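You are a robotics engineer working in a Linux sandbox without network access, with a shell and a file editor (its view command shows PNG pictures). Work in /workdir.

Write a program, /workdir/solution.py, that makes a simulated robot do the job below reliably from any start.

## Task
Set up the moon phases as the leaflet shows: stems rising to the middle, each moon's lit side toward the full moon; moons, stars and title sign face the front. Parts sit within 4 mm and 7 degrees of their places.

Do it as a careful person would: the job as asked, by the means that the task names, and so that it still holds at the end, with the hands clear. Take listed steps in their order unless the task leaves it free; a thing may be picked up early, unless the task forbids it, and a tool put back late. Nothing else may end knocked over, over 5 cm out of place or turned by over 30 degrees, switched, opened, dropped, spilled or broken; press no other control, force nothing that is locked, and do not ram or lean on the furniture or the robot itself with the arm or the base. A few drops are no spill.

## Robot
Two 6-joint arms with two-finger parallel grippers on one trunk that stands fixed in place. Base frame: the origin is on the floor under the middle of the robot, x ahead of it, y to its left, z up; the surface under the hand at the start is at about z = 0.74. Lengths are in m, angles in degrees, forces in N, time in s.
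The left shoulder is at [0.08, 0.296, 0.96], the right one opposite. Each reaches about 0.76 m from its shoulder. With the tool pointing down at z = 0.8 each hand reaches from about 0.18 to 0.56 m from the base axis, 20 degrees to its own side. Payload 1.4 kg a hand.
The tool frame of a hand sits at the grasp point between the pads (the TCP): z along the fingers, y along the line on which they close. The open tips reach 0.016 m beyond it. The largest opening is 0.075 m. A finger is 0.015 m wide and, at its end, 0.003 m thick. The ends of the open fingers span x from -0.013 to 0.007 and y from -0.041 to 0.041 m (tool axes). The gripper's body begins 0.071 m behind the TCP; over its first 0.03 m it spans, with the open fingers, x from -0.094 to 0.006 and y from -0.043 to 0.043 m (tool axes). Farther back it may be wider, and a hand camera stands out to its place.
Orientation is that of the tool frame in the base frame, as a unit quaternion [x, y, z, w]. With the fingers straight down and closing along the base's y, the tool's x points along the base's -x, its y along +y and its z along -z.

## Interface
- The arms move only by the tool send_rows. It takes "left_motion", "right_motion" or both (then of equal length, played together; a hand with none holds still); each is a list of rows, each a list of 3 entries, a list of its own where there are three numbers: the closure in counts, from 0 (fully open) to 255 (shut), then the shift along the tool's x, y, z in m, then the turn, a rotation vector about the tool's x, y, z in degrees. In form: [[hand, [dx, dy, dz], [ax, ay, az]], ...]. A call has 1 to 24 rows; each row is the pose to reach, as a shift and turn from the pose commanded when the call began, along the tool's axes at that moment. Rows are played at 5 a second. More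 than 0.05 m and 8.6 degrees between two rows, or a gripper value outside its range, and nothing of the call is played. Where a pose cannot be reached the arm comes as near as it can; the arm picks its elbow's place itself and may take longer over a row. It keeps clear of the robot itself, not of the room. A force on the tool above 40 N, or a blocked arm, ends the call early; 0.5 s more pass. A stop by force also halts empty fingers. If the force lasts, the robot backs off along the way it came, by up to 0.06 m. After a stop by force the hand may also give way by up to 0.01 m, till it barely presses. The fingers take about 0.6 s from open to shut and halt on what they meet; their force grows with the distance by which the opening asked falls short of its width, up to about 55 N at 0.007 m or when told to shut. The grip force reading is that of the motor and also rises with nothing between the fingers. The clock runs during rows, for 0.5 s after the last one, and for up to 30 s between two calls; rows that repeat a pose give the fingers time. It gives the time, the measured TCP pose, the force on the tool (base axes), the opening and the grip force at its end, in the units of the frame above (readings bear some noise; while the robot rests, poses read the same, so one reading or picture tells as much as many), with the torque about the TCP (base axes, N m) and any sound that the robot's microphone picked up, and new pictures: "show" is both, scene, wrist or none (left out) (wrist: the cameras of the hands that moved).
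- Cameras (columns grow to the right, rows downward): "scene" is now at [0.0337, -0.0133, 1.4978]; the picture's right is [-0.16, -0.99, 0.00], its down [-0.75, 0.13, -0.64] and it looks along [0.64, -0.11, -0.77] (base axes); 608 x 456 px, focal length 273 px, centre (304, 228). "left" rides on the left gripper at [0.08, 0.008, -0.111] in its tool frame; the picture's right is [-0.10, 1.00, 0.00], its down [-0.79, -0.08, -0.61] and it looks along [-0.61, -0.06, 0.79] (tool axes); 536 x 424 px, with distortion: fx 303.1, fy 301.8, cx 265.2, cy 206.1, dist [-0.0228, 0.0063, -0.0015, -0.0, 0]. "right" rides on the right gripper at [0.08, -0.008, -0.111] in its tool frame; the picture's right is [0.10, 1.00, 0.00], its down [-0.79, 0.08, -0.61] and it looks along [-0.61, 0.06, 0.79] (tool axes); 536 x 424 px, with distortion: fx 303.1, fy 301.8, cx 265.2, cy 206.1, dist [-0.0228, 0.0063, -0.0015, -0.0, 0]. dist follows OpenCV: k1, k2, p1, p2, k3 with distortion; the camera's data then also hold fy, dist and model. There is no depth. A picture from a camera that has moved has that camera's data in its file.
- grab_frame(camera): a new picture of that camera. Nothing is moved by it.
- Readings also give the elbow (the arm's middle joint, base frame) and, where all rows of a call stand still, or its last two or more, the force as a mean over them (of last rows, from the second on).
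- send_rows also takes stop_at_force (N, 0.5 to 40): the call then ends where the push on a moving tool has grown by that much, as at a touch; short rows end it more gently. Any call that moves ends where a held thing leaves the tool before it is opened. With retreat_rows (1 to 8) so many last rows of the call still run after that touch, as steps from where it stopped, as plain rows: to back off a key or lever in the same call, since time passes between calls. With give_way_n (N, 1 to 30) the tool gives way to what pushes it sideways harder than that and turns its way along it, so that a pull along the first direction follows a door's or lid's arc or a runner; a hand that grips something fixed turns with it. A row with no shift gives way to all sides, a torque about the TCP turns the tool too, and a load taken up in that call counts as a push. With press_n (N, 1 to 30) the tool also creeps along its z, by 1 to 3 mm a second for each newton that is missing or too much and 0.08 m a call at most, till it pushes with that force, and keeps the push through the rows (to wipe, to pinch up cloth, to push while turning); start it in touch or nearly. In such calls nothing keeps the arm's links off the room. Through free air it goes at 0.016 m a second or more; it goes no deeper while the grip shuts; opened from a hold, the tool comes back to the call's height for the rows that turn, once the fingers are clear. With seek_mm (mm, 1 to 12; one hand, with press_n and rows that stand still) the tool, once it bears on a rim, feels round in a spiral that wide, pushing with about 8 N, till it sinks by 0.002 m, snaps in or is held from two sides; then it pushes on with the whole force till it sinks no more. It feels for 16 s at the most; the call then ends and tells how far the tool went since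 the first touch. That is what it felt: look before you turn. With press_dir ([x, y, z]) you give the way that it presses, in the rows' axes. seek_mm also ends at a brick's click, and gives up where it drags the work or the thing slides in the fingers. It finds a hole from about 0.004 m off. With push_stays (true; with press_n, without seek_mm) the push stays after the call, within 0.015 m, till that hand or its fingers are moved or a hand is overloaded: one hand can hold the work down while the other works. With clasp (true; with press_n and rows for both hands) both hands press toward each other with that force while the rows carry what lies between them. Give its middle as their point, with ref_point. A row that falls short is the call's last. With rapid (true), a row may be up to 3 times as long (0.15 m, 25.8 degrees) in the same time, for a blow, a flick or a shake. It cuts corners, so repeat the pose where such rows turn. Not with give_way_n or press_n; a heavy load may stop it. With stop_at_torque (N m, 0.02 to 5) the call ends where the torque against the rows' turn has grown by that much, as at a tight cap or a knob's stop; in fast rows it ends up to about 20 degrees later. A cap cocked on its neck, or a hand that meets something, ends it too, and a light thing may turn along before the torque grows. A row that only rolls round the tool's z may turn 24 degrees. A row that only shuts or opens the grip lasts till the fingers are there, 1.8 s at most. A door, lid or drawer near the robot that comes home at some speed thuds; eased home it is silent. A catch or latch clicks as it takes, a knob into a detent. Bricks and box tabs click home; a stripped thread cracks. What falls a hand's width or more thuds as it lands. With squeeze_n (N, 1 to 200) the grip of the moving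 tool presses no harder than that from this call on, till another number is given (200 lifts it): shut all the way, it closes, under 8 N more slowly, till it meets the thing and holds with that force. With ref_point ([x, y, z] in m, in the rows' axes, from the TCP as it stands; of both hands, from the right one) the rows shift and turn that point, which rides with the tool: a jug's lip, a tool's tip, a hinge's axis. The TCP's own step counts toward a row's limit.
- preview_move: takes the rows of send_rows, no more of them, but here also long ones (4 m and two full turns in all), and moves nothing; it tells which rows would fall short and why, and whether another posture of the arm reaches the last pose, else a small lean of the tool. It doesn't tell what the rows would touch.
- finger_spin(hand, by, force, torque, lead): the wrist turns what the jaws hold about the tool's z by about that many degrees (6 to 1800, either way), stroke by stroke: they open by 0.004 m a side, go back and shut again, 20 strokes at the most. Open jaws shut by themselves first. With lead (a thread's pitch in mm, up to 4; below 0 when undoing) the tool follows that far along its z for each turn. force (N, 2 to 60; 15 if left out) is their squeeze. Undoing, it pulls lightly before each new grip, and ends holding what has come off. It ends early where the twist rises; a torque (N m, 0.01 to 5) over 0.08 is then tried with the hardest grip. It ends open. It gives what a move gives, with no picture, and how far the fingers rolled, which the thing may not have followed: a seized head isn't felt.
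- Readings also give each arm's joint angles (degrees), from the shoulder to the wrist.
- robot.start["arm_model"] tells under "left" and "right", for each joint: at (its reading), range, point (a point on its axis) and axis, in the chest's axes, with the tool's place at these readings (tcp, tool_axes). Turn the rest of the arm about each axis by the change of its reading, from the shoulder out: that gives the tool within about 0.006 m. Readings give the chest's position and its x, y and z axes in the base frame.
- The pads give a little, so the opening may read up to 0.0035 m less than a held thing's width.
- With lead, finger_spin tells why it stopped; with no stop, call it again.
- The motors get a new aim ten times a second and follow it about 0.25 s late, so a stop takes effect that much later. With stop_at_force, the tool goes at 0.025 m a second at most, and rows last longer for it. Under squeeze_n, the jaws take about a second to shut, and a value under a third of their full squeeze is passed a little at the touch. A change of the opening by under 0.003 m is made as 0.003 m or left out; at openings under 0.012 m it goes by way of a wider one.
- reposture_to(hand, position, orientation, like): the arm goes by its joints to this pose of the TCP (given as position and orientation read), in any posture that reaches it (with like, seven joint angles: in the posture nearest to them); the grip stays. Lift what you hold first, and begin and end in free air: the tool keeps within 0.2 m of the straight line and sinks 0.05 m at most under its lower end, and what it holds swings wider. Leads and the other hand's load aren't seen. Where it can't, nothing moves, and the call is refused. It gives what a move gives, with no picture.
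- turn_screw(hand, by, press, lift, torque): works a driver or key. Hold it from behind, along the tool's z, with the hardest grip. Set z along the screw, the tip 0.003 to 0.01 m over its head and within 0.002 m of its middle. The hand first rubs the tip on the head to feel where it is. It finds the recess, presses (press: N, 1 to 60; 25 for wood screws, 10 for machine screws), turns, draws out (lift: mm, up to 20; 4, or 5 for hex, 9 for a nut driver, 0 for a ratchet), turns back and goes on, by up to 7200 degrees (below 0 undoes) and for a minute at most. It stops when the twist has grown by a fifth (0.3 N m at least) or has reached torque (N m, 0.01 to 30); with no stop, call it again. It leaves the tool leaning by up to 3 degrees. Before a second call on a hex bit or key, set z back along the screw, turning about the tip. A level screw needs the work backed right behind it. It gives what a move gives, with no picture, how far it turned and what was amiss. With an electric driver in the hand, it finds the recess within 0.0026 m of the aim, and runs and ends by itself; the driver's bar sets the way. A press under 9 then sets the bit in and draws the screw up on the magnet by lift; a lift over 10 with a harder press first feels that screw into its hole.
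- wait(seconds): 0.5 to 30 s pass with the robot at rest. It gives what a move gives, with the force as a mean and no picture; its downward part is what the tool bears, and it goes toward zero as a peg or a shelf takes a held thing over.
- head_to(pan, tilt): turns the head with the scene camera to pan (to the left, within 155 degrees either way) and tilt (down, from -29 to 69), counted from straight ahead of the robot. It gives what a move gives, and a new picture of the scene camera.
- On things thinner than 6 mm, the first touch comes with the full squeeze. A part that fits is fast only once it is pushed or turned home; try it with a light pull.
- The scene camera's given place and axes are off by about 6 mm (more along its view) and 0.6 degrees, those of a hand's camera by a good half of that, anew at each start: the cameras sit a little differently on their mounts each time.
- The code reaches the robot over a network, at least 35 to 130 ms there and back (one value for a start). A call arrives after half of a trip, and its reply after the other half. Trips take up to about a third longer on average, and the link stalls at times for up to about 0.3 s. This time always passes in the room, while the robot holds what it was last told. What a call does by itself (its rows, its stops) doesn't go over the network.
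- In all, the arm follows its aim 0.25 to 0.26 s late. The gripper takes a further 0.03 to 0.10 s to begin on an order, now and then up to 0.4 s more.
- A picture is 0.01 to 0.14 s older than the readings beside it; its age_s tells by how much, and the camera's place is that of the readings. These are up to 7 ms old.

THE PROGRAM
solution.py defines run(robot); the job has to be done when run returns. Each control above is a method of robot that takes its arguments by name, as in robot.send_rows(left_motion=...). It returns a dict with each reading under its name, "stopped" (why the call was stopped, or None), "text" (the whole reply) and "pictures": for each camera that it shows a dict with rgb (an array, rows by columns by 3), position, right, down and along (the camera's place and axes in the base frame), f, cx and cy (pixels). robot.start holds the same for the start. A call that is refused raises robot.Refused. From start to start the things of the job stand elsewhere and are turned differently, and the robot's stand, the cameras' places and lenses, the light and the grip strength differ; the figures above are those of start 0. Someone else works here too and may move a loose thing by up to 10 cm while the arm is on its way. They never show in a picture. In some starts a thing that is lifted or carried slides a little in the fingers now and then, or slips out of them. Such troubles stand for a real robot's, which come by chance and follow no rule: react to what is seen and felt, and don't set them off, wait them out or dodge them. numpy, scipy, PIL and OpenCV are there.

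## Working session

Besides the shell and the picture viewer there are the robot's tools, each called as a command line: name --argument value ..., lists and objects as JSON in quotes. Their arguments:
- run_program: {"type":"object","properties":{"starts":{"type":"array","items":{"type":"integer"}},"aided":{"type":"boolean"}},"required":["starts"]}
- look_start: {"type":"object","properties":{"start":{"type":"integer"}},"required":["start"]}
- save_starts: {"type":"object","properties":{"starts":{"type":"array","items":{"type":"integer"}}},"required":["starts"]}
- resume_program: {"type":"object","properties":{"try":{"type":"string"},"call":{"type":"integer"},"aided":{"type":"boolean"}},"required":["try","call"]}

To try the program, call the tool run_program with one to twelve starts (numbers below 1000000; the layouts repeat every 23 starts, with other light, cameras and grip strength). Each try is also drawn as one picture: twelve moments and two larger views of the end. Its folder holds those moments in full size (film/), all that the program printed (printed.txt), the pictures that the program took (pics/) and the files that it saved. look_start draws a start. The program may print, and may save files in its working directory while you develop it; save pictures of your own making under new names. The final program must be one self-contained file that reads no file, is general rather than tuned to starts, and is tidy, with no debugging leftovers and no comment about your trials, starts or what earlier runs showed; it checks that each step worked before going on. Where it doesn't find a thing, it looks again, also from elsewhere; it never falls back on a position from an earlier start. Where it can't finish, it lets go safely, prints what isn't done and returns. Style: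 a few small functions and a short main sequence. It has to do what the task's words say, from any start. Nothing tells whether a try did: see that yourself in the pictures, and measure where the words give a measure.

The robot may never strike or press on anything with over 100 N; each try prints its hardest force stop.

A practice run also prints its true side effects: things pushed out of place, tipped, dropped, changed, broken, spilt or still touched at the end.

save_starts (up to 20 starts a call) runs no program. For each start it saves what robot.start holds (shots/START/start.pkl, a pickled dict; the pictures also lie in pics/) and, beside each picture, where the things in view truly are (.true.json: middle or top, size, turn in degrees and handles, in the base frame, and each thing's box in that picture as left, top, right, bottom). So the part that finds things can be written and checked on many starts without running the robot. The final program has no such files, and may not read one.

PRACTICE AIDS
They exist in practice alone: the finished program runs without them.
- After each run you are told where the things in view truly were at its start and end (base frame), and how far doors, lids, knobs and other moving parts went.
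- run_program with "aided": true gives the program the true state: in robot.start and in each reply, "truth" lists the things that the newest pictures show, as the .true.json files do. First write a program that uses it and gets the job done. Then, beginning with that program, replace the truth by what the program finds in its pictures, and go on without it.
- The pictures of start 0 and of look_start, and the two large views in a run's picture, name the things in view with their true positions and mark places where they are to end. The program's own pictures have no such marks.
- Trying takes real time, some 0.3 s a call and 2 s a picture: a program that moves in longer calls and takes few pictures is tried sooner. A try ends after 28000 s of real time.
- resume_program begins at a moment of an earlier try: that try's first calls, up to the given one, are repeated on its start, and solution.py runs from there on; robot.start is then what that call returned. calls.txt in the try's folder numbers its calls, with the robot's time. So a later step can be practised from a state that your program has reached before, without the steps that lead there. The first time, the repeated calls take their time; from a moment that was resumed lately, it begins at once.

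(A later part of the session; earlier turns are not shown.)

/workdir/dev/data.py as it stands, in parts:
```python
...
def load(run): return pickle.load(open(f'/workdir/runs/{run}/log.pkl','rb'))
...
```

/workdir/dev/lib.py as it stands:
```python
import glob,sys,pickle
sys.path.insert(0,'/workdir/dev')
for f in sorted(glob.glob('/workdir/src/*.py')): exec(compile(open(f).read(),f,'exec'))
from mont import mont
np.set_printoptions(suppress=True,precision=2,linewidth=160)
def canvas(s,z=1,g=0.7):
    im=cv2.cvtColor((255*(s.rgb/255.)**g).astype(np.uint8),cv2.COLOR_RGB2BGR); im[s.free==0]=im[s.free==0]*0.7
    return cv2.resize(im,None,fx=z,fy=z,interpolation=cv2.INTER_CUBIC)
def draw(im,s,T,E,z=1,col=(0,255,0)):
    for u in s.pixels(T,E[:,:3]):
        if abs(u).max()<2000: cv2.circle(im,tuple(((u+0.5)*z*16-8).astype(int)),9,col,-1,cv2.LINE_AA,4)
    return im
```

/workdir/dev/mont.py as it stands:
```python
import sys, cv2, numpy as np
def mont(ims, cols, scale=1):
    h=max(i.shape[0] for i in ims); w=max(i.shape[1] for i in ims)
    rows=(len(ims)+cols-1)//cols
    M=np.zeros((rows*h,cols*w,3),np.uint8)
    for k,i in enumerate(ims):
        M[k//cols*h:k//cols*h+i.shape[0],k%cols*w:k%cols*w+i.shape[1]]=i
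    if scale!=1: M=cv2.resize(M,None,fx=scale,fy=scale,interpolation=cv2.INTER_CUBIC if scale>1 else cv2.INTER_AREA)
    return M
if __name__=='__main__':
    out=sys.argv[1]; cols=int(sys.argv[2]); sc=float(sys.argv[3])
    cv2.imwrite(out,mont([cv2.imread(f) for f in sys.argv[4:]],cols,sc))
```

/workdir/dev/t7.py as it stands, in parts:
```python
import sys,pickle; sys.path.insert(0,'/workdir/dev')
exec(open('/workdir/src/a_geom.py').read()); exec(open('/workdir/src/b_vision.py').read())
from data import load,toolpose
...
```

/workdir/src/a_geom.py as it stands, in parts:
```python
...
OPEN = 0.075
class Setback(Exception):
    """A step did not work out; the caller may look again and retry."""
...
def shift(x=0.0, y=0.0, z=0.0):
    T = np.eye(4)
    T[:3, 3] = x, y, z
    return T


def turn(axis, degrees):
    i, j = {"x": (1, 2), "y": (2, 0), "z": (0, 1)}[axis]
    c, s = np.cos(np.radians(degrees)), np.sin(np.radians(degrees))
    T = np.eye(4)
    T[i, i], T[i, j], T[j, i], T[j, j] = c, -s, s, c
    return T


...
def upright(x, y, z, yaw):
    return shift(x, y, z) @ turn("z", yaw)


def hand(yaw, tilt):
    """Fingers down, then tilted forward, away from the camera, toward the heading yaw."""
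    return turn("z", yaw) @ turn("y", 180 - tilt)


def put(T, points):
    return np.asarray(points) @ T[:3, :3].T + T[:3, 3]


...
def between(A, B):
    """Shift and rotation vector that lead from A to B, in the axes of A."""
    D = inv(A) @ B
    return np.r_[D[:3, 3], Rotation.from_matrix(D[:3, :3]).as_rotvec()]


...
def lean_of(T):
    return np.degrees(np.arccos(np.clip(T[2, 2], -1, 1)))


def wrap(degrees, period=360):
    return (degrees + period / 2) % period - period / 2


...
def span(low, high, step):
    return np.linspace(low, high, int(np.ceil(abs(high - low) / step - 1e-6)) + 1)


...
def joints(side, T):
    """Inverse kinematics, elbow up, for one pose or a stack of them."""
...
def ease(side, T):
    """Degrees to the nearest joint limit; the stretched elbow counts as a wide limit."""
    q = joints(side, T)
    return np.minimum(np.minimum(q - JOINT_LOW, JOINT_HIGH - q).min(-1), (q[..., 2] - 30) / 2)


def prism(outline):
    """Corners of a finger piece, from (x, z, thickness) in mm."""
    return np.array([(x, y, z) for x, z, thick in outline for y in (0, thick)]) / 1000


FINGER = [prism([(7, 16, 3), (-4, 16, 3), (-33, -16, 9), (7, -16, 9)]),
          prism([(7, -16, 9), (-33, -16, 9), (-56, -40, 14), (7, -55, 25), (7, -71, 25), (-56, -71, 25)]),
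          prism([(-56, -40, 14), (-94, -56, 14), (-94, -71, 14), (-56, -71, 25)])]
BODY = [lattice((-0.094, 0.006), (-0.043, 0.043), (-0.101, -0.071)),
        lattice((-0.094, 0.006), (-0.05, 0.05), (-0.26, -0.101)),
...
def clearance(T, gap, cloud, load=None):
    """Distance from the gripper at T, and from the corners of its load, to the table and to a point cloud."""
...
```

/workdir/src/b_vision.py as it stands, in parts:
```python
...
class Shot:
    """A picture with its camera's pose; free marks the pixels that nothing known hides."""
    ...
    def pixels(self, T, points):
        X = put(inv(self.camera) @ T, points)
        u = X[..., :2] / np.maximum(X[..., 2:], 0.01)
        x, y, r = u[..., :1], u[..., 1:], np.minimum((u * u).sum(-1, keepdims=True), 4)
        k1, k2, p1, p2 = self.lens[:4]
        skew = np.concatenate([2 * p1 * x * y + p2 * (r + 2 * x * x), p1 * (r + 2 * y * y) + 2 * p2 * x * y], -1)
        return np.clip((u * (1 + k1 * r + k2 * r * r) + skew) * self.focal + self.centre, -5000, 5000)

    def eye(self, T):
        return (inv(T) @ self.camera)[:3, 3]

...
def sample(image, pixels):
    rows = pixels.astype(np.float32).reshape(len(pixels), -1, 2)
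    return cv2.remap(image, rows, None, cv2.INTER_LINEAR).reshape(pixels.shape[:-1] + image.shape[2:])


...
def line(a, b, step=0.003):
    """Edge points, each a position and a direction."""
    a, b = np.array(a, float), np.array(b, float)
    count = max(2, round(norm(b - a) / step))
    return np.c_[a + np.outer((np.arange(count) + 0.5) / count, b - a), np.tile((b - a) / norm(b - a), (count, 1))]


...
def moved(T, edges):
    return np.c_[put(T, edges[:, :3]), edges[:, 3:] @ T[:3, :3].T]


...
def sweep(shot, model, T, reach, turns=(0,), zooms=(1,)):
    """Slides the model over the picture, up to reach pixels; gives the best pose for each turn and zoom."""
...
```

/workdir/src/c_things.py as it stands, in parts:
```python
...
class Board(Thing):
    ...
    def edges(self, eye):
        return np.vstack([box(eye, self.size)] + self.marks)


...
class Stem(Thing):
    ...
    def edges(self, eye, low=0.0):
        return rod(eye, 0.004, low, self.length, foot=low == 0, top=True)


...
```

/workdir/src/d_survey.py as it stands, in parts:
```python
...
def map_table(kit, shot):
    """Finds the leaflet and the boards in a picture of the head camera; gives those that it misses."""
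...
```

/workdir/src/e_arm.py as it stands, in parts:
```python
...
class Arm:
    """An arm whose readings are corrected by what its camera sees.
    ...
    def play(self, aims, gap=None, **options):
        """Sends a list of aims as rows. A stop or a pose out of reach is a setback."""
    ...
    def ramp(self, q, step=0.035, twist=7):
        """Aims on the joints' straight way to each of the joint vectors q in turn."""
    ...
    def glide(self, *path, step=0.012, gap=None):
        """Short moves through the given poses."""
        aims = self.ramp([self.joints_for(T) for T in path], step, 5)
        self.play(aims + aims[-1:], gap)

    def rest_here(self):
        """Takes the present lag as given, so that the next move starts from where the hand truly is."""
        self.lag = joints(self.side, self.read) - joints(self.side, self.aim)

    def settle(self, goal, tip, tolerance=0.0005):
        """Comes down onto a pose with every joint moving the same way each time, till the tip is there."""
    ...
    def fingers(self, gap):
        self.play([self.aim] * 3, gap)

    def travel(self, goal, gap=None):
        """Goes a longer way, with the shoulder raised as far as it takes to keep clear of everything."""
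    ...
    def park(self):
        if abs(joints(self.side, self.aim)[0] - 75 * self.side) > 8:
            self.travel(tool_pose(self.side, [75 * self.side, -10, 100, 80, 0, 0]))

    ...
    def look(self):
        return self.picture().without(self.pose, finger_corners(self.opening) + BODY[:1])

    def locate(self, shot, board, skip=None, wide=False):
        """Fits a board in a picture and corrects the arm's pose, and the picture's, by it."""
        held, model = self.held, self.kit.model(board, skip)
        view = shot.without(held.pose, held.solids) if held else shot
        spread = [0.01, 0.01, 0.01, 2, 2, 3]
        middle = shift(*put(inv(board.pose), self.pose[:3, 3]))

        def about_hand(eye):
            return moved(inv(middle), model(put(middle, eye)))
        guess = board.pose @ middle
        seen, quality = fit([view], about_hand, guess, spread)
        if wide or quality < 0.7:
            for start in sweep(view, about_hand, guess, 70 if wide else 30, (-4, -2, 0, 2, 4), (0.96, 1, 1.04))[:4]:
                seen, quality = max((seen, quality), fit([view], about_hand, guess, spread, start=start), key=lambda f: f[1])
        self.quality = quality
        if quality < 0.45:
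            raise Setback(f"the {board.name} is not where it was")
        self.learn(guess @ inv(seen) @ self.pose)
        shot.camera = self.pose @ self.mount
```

View /workdir/v/a.png

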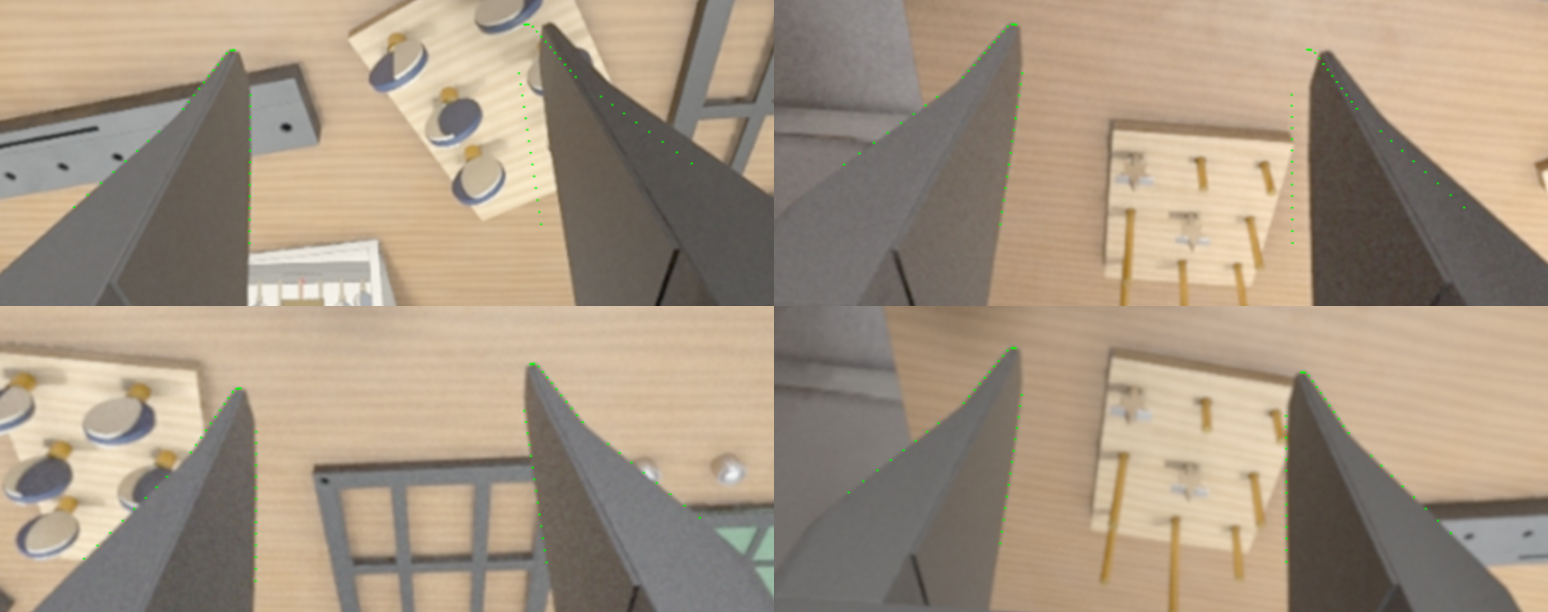

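```bash
cd /workdir; df -h . | tail -1; ls runs/008_start1/pics | head -5; head -5 runs/008_start1/calls.txt
python - <<'E'
s=open('src/a_geom.py').read()
a=s.index("FINGER = ["); b=s.index("BODY = [")
s=s[:a]+'''FINGER = [prism([(7, 16, 3), (-4, 16, 3), (-33, -16, 8), (7, -16, 8)]),
          prism([(7, -16, 8), (-33, -16, 8), (-56, -40, 14), (7, -55, 25), (7, -71, 25), (-56, -71, 25)]),
          prism([(-56, -40, 14), (-94, -56, 14), (-94, -71, 14), (-56, -71, 25)])]
FINGER_OUTLINE = np.array([[(-6, -0.3, 13), (-36, 1.3, -19)], [(7, 2.4, 13), (7, 7.2, -14)],
                           [(7, 9.4, -19), (7, 19.9, -44)], [(7, 0.6, 13.1), (7, 2, 13.1)]]) / 1000
'''+s[b:]
open('src/a_geom.py','w').write(s)
s=open('src/b_vision.py').read()
s+='''

def search(shot, model, T, spread, reach, turns=(0,), zooms=(1,)):
    """The best of the fits that start from the best results of a sweep."""
    starts = sweep(shot, model, T, reach, turns, zooms)[:4]
    return max([fit([shot], model, T, spread, start=start) for start in [T] + starts], key=lambda f: f[1])
'''
open('src/b_vision.py','w').write(s)
s=open('src/e_arm.py').read()
a=s.index("            for start in sweep("); b=s.index("        self.quality = quality")
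s=s[:a]+'''            seen, quality = search(view, about_hand, guess, spread, 70 if wide else 30, (-4, -2, 0, 2, 4), (0.95, 1, 1.05))
'''+s[b:]
s=s.replace('''    def locate(self''','''    def find_fingers(self):
        """Corrects the camera's mount by the outline of the open fingers; tells whether it found them."""
        ends = [(ends + [0, self.opening / 2, 0]) * [1, sign, 1] for ends in FINGER_OUTLINE for sign in (1, -1)]
        outline = np.vstack([line(*pair, min(0.003, norm(pair[1] - pair[0]) / 4)) for pair in ends])
        seen, quality = search(self.picture(), lambda eye: outline, self.pose, [0.005] * 3 + [0.35] * 3, 20,
                               zooms=span(0.91, 1.09, 0.03))
        if quality > 0.75:
            self.mount = inv(seen) @ self.pose @ self.mount
        return quality > 0.75

    def locate(self''')
open('src/e_arm.py','w').write(s)
E
cat > src/f_plan.py <<'E'


# ---------------------------------------------------------------- choosing grips

SPARE = 0.016


def comfort(arm, poses, gap, cloud, load=None):
    """1 or more where the poses are easy to reach and have room, 0 or less where they cannot be had."""
    score = min(ease(arm.side, np.array(poses)).min() / 10, 1.3)
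    for T in poses:
        if score > 0:
            score = min(score, (clearance(T, gap, cloud, load) - 0.001) / 0.006)
    return score


def blindness(arm, T, spot, cloud):
    """A penalty for a spot that the hand's camera would not see well."""
    camera = T @ arm.mount
    ray = put(inv(camera), spot)
    P = put(inv(camera), cloud)
    share = P @ ray / (ray @ ray)
    ahead = (share > 0) & (share < 1 - 0.02 / norm(ray))
    free = norm(P - share[:, None] * ray, axis=1)[ahead].min(initial=1)
    return max(0, np.degrees(np.arctan2(-ray[1], ray[2])) - 27) / 6 + max(0, 0.012 - free) / 0.012


def near(cloud, T, radius=0.3):
    return cloud[norm(cloud - T[:3, 3], axis=1) < radius]


def way_in(T):
    return [T @ shift(z=-back) for back in (0, 0.02, 0.045)]


def pick_options(arm, part, grip, width, cloud):
    """The best comfort with which a part can be lifted in this grip, and the part's turn for it."""
    options = []
    for yaw in range(0, 360, 10) if part.period == 0 else [0]:
        T = part.pose @ turn("z", yaw) @ grip
        score = comfort(arm, way_in(T) + [shift(z=0.03) @ T], width + SPARE, cloud)
        options.append((score - 0.002 * abs(joints(arm.side, T)[4:]).sum(), yaw))
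    return max(options)


def place_options(arm, part, grip, width, cloud):
    """The best merit with which a part can be set in, and by how much it is then turned from its place."""
    options, place = [(-9, 0)], arm.kit.stand.pose @ part.place
    for yaw in range(-180, 180, 10):
        T = place @ turn("z", yaw) @ grip
        over = shift(z=part.depth + 0.02) @ T
        score = comfort(arm, way_in(T) + [over], width + SPARE / 2, cloud)
        if score > 0:
            left = abs(wrap(yaw, part.period)) if part.period else 0
            score -= blindness(arm, shift(z=part.depth + 0.004) @ T, put(place, [0, 0, part.depth - 0.004]), cloud)
            score -= 0.25 * (left > 0) + left / 400 + 0.002 * abs(joints(arm.side, T)[4:]).sum()
            options.append((score, yaw))
    return max(options)


def plan_transfer(arms, part):
    """The arm, grip and turns that take a part to its place most comfortably."""
    kit, best = arms[0].kit, (-1, None)
    cloud = kit.cloud(part)
    here, there = near(cloud, part.pose), near(kit.cloud(part, getattr(part, "stem", None)), kit.stand.pose @ part.place)
    for arm, (grip, width) in itertools.product(arms, part.grips):
        picking, pick_yaw = pick_options(arm, part, grip, width, here)
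        if picking > 0:
            placing, place_yaw = place_options(arm, part, grip, width, there)
            merit = min(picking, placing) + 0.3 * (picking + placing) - lean_of(grip @ turn("y", 180)) / 150 - grip[2, 3] * 2
            if merit > best[0]:
                best = merit, (arm, grip, width, pick_yaw, place_yaw)
    if best[1] is None:
        raise Setback(f"no grip takes the {part.name} to its place")
    arms[0].merit = best[0]
    return best[1]
E
cat > src/g_steps.py <<'E'


# ---------------------------------------------------------------- taking and setting parts

def measure_standing(arm, part, shot):
    """Refines the pose of a part that stands on a board, after that of the board."""
    board = part.on
    arm.locate(shot, board)
    low = max(0.0, board.size[2] - part.local[2, 3] + 0.002)
    seen, quality = fit([shot], lambda eye: part.edges(eye, low), part.pose,
                        [0.0003, 0.0003, 0.0003, 2, 2, 5 if part.period else 0.01], (5, 3, 2, 2))
    if quality < 0.4:
        raise Setback(f"the {part.name} is not where it was")
    part.local = inv(board.pose) @ seen


def measure_held(arm, shot, low=0.0):
    """Refines the pose of the held part, which can only have slid or turned between the pads."""
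    part = arm.held
    pads = arm.pose @ shift(z=0.006)
    to_part = inv(pads) @ part.pose

    def model(eye):
        return moved(to_part, part.edges(put(inv(to_part), eye), low))
    seen, quality = fit([shot], model, pads, [0.0003, 0.001, 0.0003, 1.5, 0.5, 1.5], (5, 3, 2, 2))
    if quality < 0.4:
        raise Setback(f"the {part.name} is not as it was in the hand")
    part.local = inv(arm.pose) @ seen @ to_part


def standoff(arm, T, gap):
    """The nearest pose behind T that has room for the errors of a long move."""
    cloud = arm.kit.cloud()
    poses = [T @ shift(z=-back) for back in span(0.04, 0.1, 0.01)]
    poses = [P for P in poses if ease(arm.side, P) > 0] or poses[:1]
    return max(poses, key=lambda P: min(clearance(P, gap, cloud), 0.018))


def grasp(arm, part, grip, width):
    """Brings the fingers round a standing part by sight, shuts them and checks that it is between them."""
    board, gap = part.on, width + SPARE
    arm.travel(standoff(arm, part.pose @ grip, gap), gap)
    measure_standing(arm, part, arm.look())
    arm.glide(part.pose @ grip @ shift(z=-0.04), part.pose @ grip @ shift(z=-0.022))
    for _ in range(4):
        arm.rest_here()
        measure_standing(arm, part, arm.look())
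        miss = between(arm.pose, part.pose @ grip)
        if abs(miss[1]) < 0.001 and norm(miss[:3]) < 0.003:
            break
        arm.settle(part.pose @ grip, [0, 0, 0], 0.001) if norm(miss[:3]) < 0.01 else arm.glide(part.pose @ grip)
    arm.fingers(0)
    if not width - 0.004 < arm.opening < width + 0.004:
        arm.fingers(gap)
        raise Setback(f"the fingers missed the {part.name}")
    arm.rest_here()
    measure_standing(arm, part, arm.look())
    part.on, part.local = arm, inv(arm.pose) @ part.pose


def release(arm, part, board, width):
    part.on, part.local = board, inv(board.pose) @ part.pose
    arm.fingers(width + SPARE / 2)
    arm.glide(arm.pose @ shift(z=-0.02), standoff(arm, arm.pose, arm.gap))


def align(arm, target, height):
    """Brings the held part's foot to a height over its target by sight."""
    part = arm.held
    for attempt in range(6):
        shot = arm.look()
        arm.locate(shot, arm.kit.stand)
        measure_held(arm, shot)
        miss = between(target() @ shift(z=height), part.pose)
        arm.log("align", miss)
        if norm(miss[:2]) < 0.0006 and abs(miss[2]) < 0.003 and norm(miss[3:5]) < np.radians(1.5):
            return
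        arm.settle(target() @ shift(z=height) @ inv(part.local), part.local[:3, 3])


def insert(arm, part, yaw, width):
    stand = arm.kit.stand

    def entrance():
        return stand.pose @ part.place @ upright(0, 0, part.depth, yaw)
    arm.travel(entrance() @ shift(z=0.022) @ inv(part.local))
    align(arm, entrance, 0.004)
    for down in (0.007, 0.007, 0.007, 0.007):
        arm.play(arm.ramp([joints(arm.side, shift(z=-down) @ arm.aim)] * 2, 0.003))
        arm.log("down", between(entrance(), part.pose))
    shot = arm.look()
    arm.locate(shot, stand)
    measure_held(arm, shot, part.depth + 0.002)
    arm.log("seated", between(entrance(), part.pose))
    release(arm, part, stand, width)
    part.local = part.place @ turn("z", yaw)
    measure_standing(arm, part, arm.look())
    arm.log("stands", between(part.place @ turn("z", yaw), part.local))


def transfer(arms, part):
    arm, grip, width, pick_yaw, place_yaw = plan_transfer(arms, part)
    print(part.name, arm.name, "tilt", round(lean_of(grip @ turn("y", 180))), grip[:3, 3], pick_yaw, place_yaw, arms[0].merit)
    part.local = part.local @ turn("z", pick_yaw)
    grasp(arm, part, grip, width)
    arm.glide(shift(z=0.035) @ arm.pose, step=0.006)
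    insert(arm, part, place_yaw, width)


def viewpoint(arm, spot, heading=0, distance=0.28):
    """A comfortable pose from which the hand's camera sees a spot; heading is counted from the arm's own."""
    cloud, options = arm.kit.cloud(arm.held), []
    heading += np.degrees(np.arctan2(spot[1] - 0.3 * arm.side, spot[0] - 0.06))
    for yaw, tilt in itertools.product((0, -15, 15, -30, 30), range(-10, 41, 10)):
        R = hand(heading + yaw, tilt)
        T = shift(*spot - put(R @ arm.mount, distance * np.array([0, -0.22, 0.975]))) @ R
        room = min(ease(arm.side, T) / 10, clearance(T, OPEN, cloud) / 0.035, 1)
        options.append((room - abs(yaw) / 200 - abs(tilt - 5) / 200, T))
    return max(options, key=lambda o: o[0])[1]


class Job:
    def __init__(self, robot):
        self.robot, self.kit, self.head_error = robot, Kit(), np.zeros(3)
        self.arms = [Arm(robot, self.kit, name) for name in ("left", "right")]

    def survey(self):
        """Maps the table with the head camera, the arms out of the way."""
        for arm in self.arms:
            arm.park()
        for pan, tilt in ((0, 60), (15, 55), (-15, 55)):
            shot = Shot(self.robot.head_to(pan=pan, tilt=tilt)["pictures"]["scene"])
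            shot.camera = shift(*self.head_error) @ shot.camera
            missing = map_table(self.kit, shot)
            if not missing:
                return shot
        raise Setback("cannot find the " + " and the ".join(board.name for board in missing))

    def calibrate(self):
        """Lets each hand find its fingers and its rack, and shifts the map to where the hands see it."""
        for arm, rack in zip(self.arms, (self.kit.moon_rack, self.kit.stem_rack)):
            arm.travel(viewpoint(arm, put(rack.pose, [0, 0, 0.02])), OPEN)
            print(arm.find_fingers())
            arm.locate(arm.look(), rack, wide=True)
        self.head_error = -np.mean([arm.error[6:] for arm in self.arms], 0) * [1, 1, 0]
        for thing in self.kit.boards + [self.kit.leaflet]:
            if thing.local is not None:
                thing.local = shift(*self.head_error) @ thing.local
        for arm in self.arms:
            arm.error[6:] += self.head_error
E
cat > dev/hooks.py <<'E'
import os,time,copy
os.makedirs('dbg',exist_ok=True)
G=dict(n=0,im=None,shot=None,job=None)
def _log(self,tag,v):
    v=np.array(v); print(f'  [{G["n"]}]',self.name[0],tag,np.round(np.r_[v[:3]*1000,np.degrees(v[3:])],1))
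Arm.log=_log
def _gs(self): return {k:v for k,v in self.__dict__.items() if k!='robot'}
Arm.__getstate__=_gs; Job.__getstate__=_gs
def flush():
    if G['im'] is not None: cv2.imwrite(f'dbg/{G["n"]:03d}.jpg',G['im'],[1,88]); G['im']=None
def dump(name):
    import types
    mod=types.ModuleType('moonlib'); sys.modules['moonlib']=mod
    for c in (Arm,Job,Kit,Board,Thing,Stem,Star,Moon,Sign,Shot): c.__module__='moonlib'; setattr(mod,c.__name__,c)
    if name: pickle.dump(G['job'],open(f'dbg/{name}.pkl','wb'))
_picture=Arm.picture
def picture(self):
    flush(); s=_picture(self); G['n']+=1; G['job'].last=(self.name,G['calls'],{k:v for k,v in s.__dict__.items() if k not in('rgb','free')}); dump(f'{G["n"]:03d}')
    G['im']=cv2.rotate(canvas(s,2)[:640],cv2.ROTATE_180); G['shot']=s; G['k']=0
    cv2.putText(G['im'],f'{G["n"]} call {G["calls"]}',(3,22),0,0.8,(0,255,255),2); return s
Arm.picture=picture
_fit,_search=fit,search
def show(views,model,r):
    s=views[0]
    if G['im'] is not None and s.rgb is G['shot'].rgb:
        im=cv2.rotate(G['im'],cv2.ROTATE_180); E=model(s.eye(r[0])); ok=sample(s.free,s.pixels(r[0],E[:,:3])[:,None])[:,0]>0
        col=[(0,255,0),(0,0,255),(255,0,255),(255,255,0)][G['k']%4]; draw(im,s,r[0],E[ok],2,col); G['im']=cv2.rotate(im,cv2.ROTATE_180); G['k']+=1
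        cv2.putText(G['im'],f'{r[1]:.2f}',(200+70*G['k'],22),0,0.7,col,2)
def fit(views,model,T,spread,*a,**k):
    r=_fit(views,model,T,spread,*a,**k)
    if not G.get('quiet'): show(views,model,r)
    return r
def search(shot,model,*a,**k):
    G['quiet']=1; r=_search(shot,model,*a,**k); G['quiet']=0; show([shot],model,r); return r
_locate=Arm.locate
def locate(self,shot,board,*a,**k):
    p=self.pose
    try: return _locate(self,shot,board,*a,**k)
    finally:
        d=between(p,self.pose); print(f'  [{G["n"]}]',self.name[0],board.name,'q %.2f'%self.quality,np.round(np.r_[(self.pose-p)[:3,3]*1000,np.degrees(d[3:])],1))
Arm.locate=locate
class Spy:
    def __init__(s,r): s.r=r; s.start=r.start; s.Refused=r.Refused; G['calls']=0; G['truth']={}
    def __getattr__(s,n):
        def f(**k):
            o=getattr(s.r,n)(**k); G['calls']+=1; G['o']=o; return o
        return f
def restore(path,robot=None):
    dump(None); job=pickle.load(open(path,'rb'))
    job.robot=robot
    for a in job.arms: a.robot=robot
    G['job']=job; return job
E
cat > solution.py <<'E'
exec(open('/workdir/dev/lib.py').read()); exec(open('/workdir/dev/hooks.py').read())
def run(robot):
    job=G['job']=Job(Spy(robot)); kit=job.kit
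    try:
        for b in kit.boards: b.local=None
        kit.sign.local=None; parts=kit.parts; kit.parts=[]
        for a in job.arms: a.park()
        kit.parts=parts; kit.sign.local=shift(z=0.006)
        job.survey(); job.calibrate(); print(job.head_error,[a.error for a in job.arms])
        job.arms[0].park()
        for p in kit.stems[:5]: transfer(job.arms[1:],p)
    finally: flush(); dump('end')
E
```

```text
/dev/vda        252G  2.9G   79G   4% /
000_left.json
000_left.png
000_right.json
000_right.png
000_scene.json
1 2.8 s head_to
2 5.5 s send_rows
3 6.9 s send_rows
4 9.2 s send_rows
5 12.1 s send_rows
```

run_program --starts '[2]' --aided true

```text
start 2: the program crashed; ended at 102 s after 67 calls; force stops 0; side effects: moon stem4 is still touched; picture: runs/010_start2/film.png
truly, at the start (base frame, m): slate stand middle [0.472, -0.044, 0.753], turned -90.0 degrees; shortest stem middle [0.377, -0.386, 0.769], turned 95.0 degrees; crescent moon middle [0.409, 0.252, 0.783], turned -98.0 degrees; short stem middle [0.436, -0.326, 0.78], turned 95.0 degrees; half moon middle [0.535, 0.29, 0.783], turned 82.0 degrees; tall stem middle [0.511, -0.429, 0.791], turned 95.0 degrees; gibbous moon middle [0.359, 0.329, 0.783], turned -98.0 degrees; tallest stem middle [0.506, -0.374, 0.802], turned 95.0 degrees; full moon middle [0.478, 0.313, 0.783], turned -98.0 degrees; tall stem middle [0.446, -0.435, 0.791], turned 95.0 degrees; gibbous moon middle [0.467, 0.234, 0.783], turned 82.0 degrees; short stem middle [0.501, -0.32, 0.78], turned 95.0 degrees; half moon middle [0.348, 0.25, 0.783], turned 82.0 degrees; shortest stem middle [0.372, -0.332, 0.769], turned 95.0 degrees; crescent moon middle [0.42, 0.331, 0.783], turned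 -98.0 degrees; star pin middle [0.382, -0.441, 0.772], turned -85.0 degrees
truly, at the end (base frame, m): slate stand middle [0.472, -0.044, 0.753], turned -90.0 degrees; shortest stem middle [0.377, -0.386, 0.769], turned 95.0 degrees; crescent moon middle [0.409, 0.252, 0.783], turned -98.0 degrees; short stem middle [0.436, -0.326, 0.78], turned 95.0 degrees; half moon middle [0.535, 0.29, 0.783], turned 82.0 degrees; tall stem middle [0.511, -0.429, 0.791], turned 95.0 degrees; gibbous moon middle [0.359, 0.329, 0.783], turned -98.0 degrees; tallest stem middle [0.482, -0.044, 0.806], turned 130.0 degrees; full moon middle [0.478, 0.313, 0.783], turned -98.0 degrees; tall stem middle [0.446, -0.435, 0.791], turned 96.0 degrees; gibbous moon middle [0.467, 0.234, 0.783], turned 82.0 degrees; short stem middle [0.501, -0.32, 0.78], turned 95.0 degrees; half moon middle [0.348, 0.25, 0.783], turned 82.0 degrees; crescent moon middle [0.42, 0.331, 0.783], turned -98.0 degrees; star pin middle [0.382, -0.441, 0.772], turned -85.0 degrees; star pin middle [0.441, -0.38, 0.772], turned -85.0 degrees
ck q 0.85 [-0.1 -1.1 -0.1  0.   0.3  0.1]
  [6] r stem rack q 0.85 [-0.2 -0.  -0.1  0.1  0.1 -0.1]
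  [7] r stem rack q 0.80 [-0.3  0.  -0.2 -0.  -0.1  0. ]
  [8] r stem rack q 0.82 [ 0.5  1.8  0.  -0.1  0.2 -0.2]
  [9] r stem rack q 0.82 [-0.1  0.4 -0.3  0.  -0.2 -0. ]
  [10] r stem rack q 0.77 [-0.  -0.1  0.2  0.   0.1  0.1]
  [11] r stand q 0.99 [ 5.4 -0.6 -2.2  1.   0.5  0.5]
  [11] r align [ 1.9 -2.3 14.6 -0.   0.4 -0.6]
  [12] r stand q 0.95 [-1.   1.3  0.4  0.   0.2 -0.2]
  [12] r align [ 0.2  2.1  1.7  0.3 -0.1  0.2]
  [13] r stand q 0.94 [ 0.3 -0.3 -0.1 -0.  -0.1 -0.1]
  [13] r align [ 0.8 -0.2 -0.3 -0.1 -0.1  0. ]
  [14] r stand q 0.92 [-0.  -0.1 -0.   0.1  0.2  0.2]
  [14] r align [-1.6 -0.  -4.1  0.1  0.2 -0.2]
  [15] r stand q 0.94 [ 0.  -0.1 -0.  -0.1 -0.1 -0. ]
  [15] r align [-0.3  0.  -0.9  0.1 -0.   0.2]
  [15] r down [ 0.8 -0.3 -1.9  0.1 -0.1  0.2]
  [15] r down [ -0.    0.3 -10.2   0.1  -0.    0.2]
  [15] r down [  0.4  -0.2 -17.5   0.1  -0.1   0.2]
  [15] r down [  0.5   0.1 -18.    0.2  -0.2   0.3]
  [16] r stand q 0.90 [-0.1 -0.2  0.5 -0.   0.  -0. ]
  [16] r seated [  0.3   0.2 -17.5   0.4  -0.1   0.3]
  [17] r stand q 0.93 [ 0.2  0.7 -0.7  0.1 -0.3 -0. ]
  [17] r stands [-0.   0.  -0.   0.   0.1 -0. ]
94 mm stem right tilt 15 [-0.    0.    0.06] 70 120 1.8510573640407892
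  [18] r stem rack q 0.77 [ 3.1 -0.5  0.5 -0.9 -0.7 -0.2]
  [19] r stem rack q 0.72 [ 0.  -0.7  0.5 -0.1 -0.  -0. ]
  [20] r stem rack q 0.69 [-0.2 -0.3  0.1  0.  -0.1  0.2]
  [21] r stem rack q 0.70 [ 0.5  1.5  0.1 -0.  -0.  -0.2]
  [22] r stem rack q 0.69 [ 0.4  0.1 -0.5 -0.1  0.  -0.3]
  [23] r stem rack q 0.66 [ 0.4  0.2  0.2  0.1 -0.1  0. ]
Traceback (most recent call last):
  File "solution.py", line 11, in run
    for p in kit.stems[:5]: transfer(job.arms[1:],p)
                            ~~~~~~~~^^^^^^^^^^^^^^^^
  File "/workdir/src/g_steps.py", line 105, in transfer
    grasp(arm, part, grip, width)
    ~~~~~^^^^^^^^^^^^^^^^^^^^^^^^
  File "/workdir/src/g_steps.py", line 57, in grasp
    measure_standing(arm, part, arm.look())
    ~~~~~~~~~~~~~~~~^^^^^^^^^^^^^^^^^^^^^^^
  File "/workdir/src/g_steps.py", line 13, in measure_standing
    raise Setback(f"the {part.name} is not where it was")
<run_path>.Setback: the 94 mm stem is not where it was
```

```bash
cd /workdir; cat > dev/dv.py <<'E'
import cv2,sys,glob
sys.path.insert(0,'/workdir/dev')
from mont import mont
d=sorted(glob.glob(f'/workdir/runs/{int(sys.argv[1]):03d}_*' if '_' not in sys.argv[1] else f'/workdir/runs/*{sys.argv[1]}'))[0]; cols=int(sys.argv[2]); sc=float(sys.argv[3])
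cv2.imwrite('/workdir/v/a.png',mont([cv2.imread(f'{d}/dbg/{int(n):03d}.jpg') for n in sys.argv[4:]],cols,sc))
E
head -12 runs/010_start2/printed.txt; ls runs/010_start2/pics | tail -3; python dev/dv.py 10 2 0.75 4 10 15 16 22 23
```

```text
True
  [2] l moon rack q 0.88 [ 7.2 10.9  0.9 -1.1  1.3  4.1]
True
  [4] r stem rack q 0.74 [-1.2 -0.7  0.3 -1.2 -1.7  0.5]
[-0. -0. -0.] [array([-0.31,  0.29, -0.12,  1.1 , -1.13,  3.79,  0.01,  0.  ,  0.  ]), array([-0.21, -0.31, -0.11, -1.25, -1.22,  0.26, -0.01, -0.  , -0.  ])]
116 mm stem right tilt 15 [-0.    0.    0.08] 80 120 1.8075583559905148
  [5] r stem rack q 0.85 [-0.1 -1.1 -0.1  0.   0.3  0.1]
  [6] r stem rack q 0.85 [-0.2 -0.  -0.1  0.1  0.1 -0.1]
  [7] r stem rack q 0.80 [-0.3  0.  -0.2 -0.  -0.1  0. ]
  [8] r stem rack q 0.82 [ 0.5  1.8  0.  -0.1  0.2 -0.2]
  [9] r stem rack q 0.82 [-0.1  0.4 -0.3  0.  -0.2 -0. ]
  [10] r stem rack q 0.77 [-0.  -0.1  0.2  0.   0.1  0.1]
080_right.png
083_right.json
083_right.png
```

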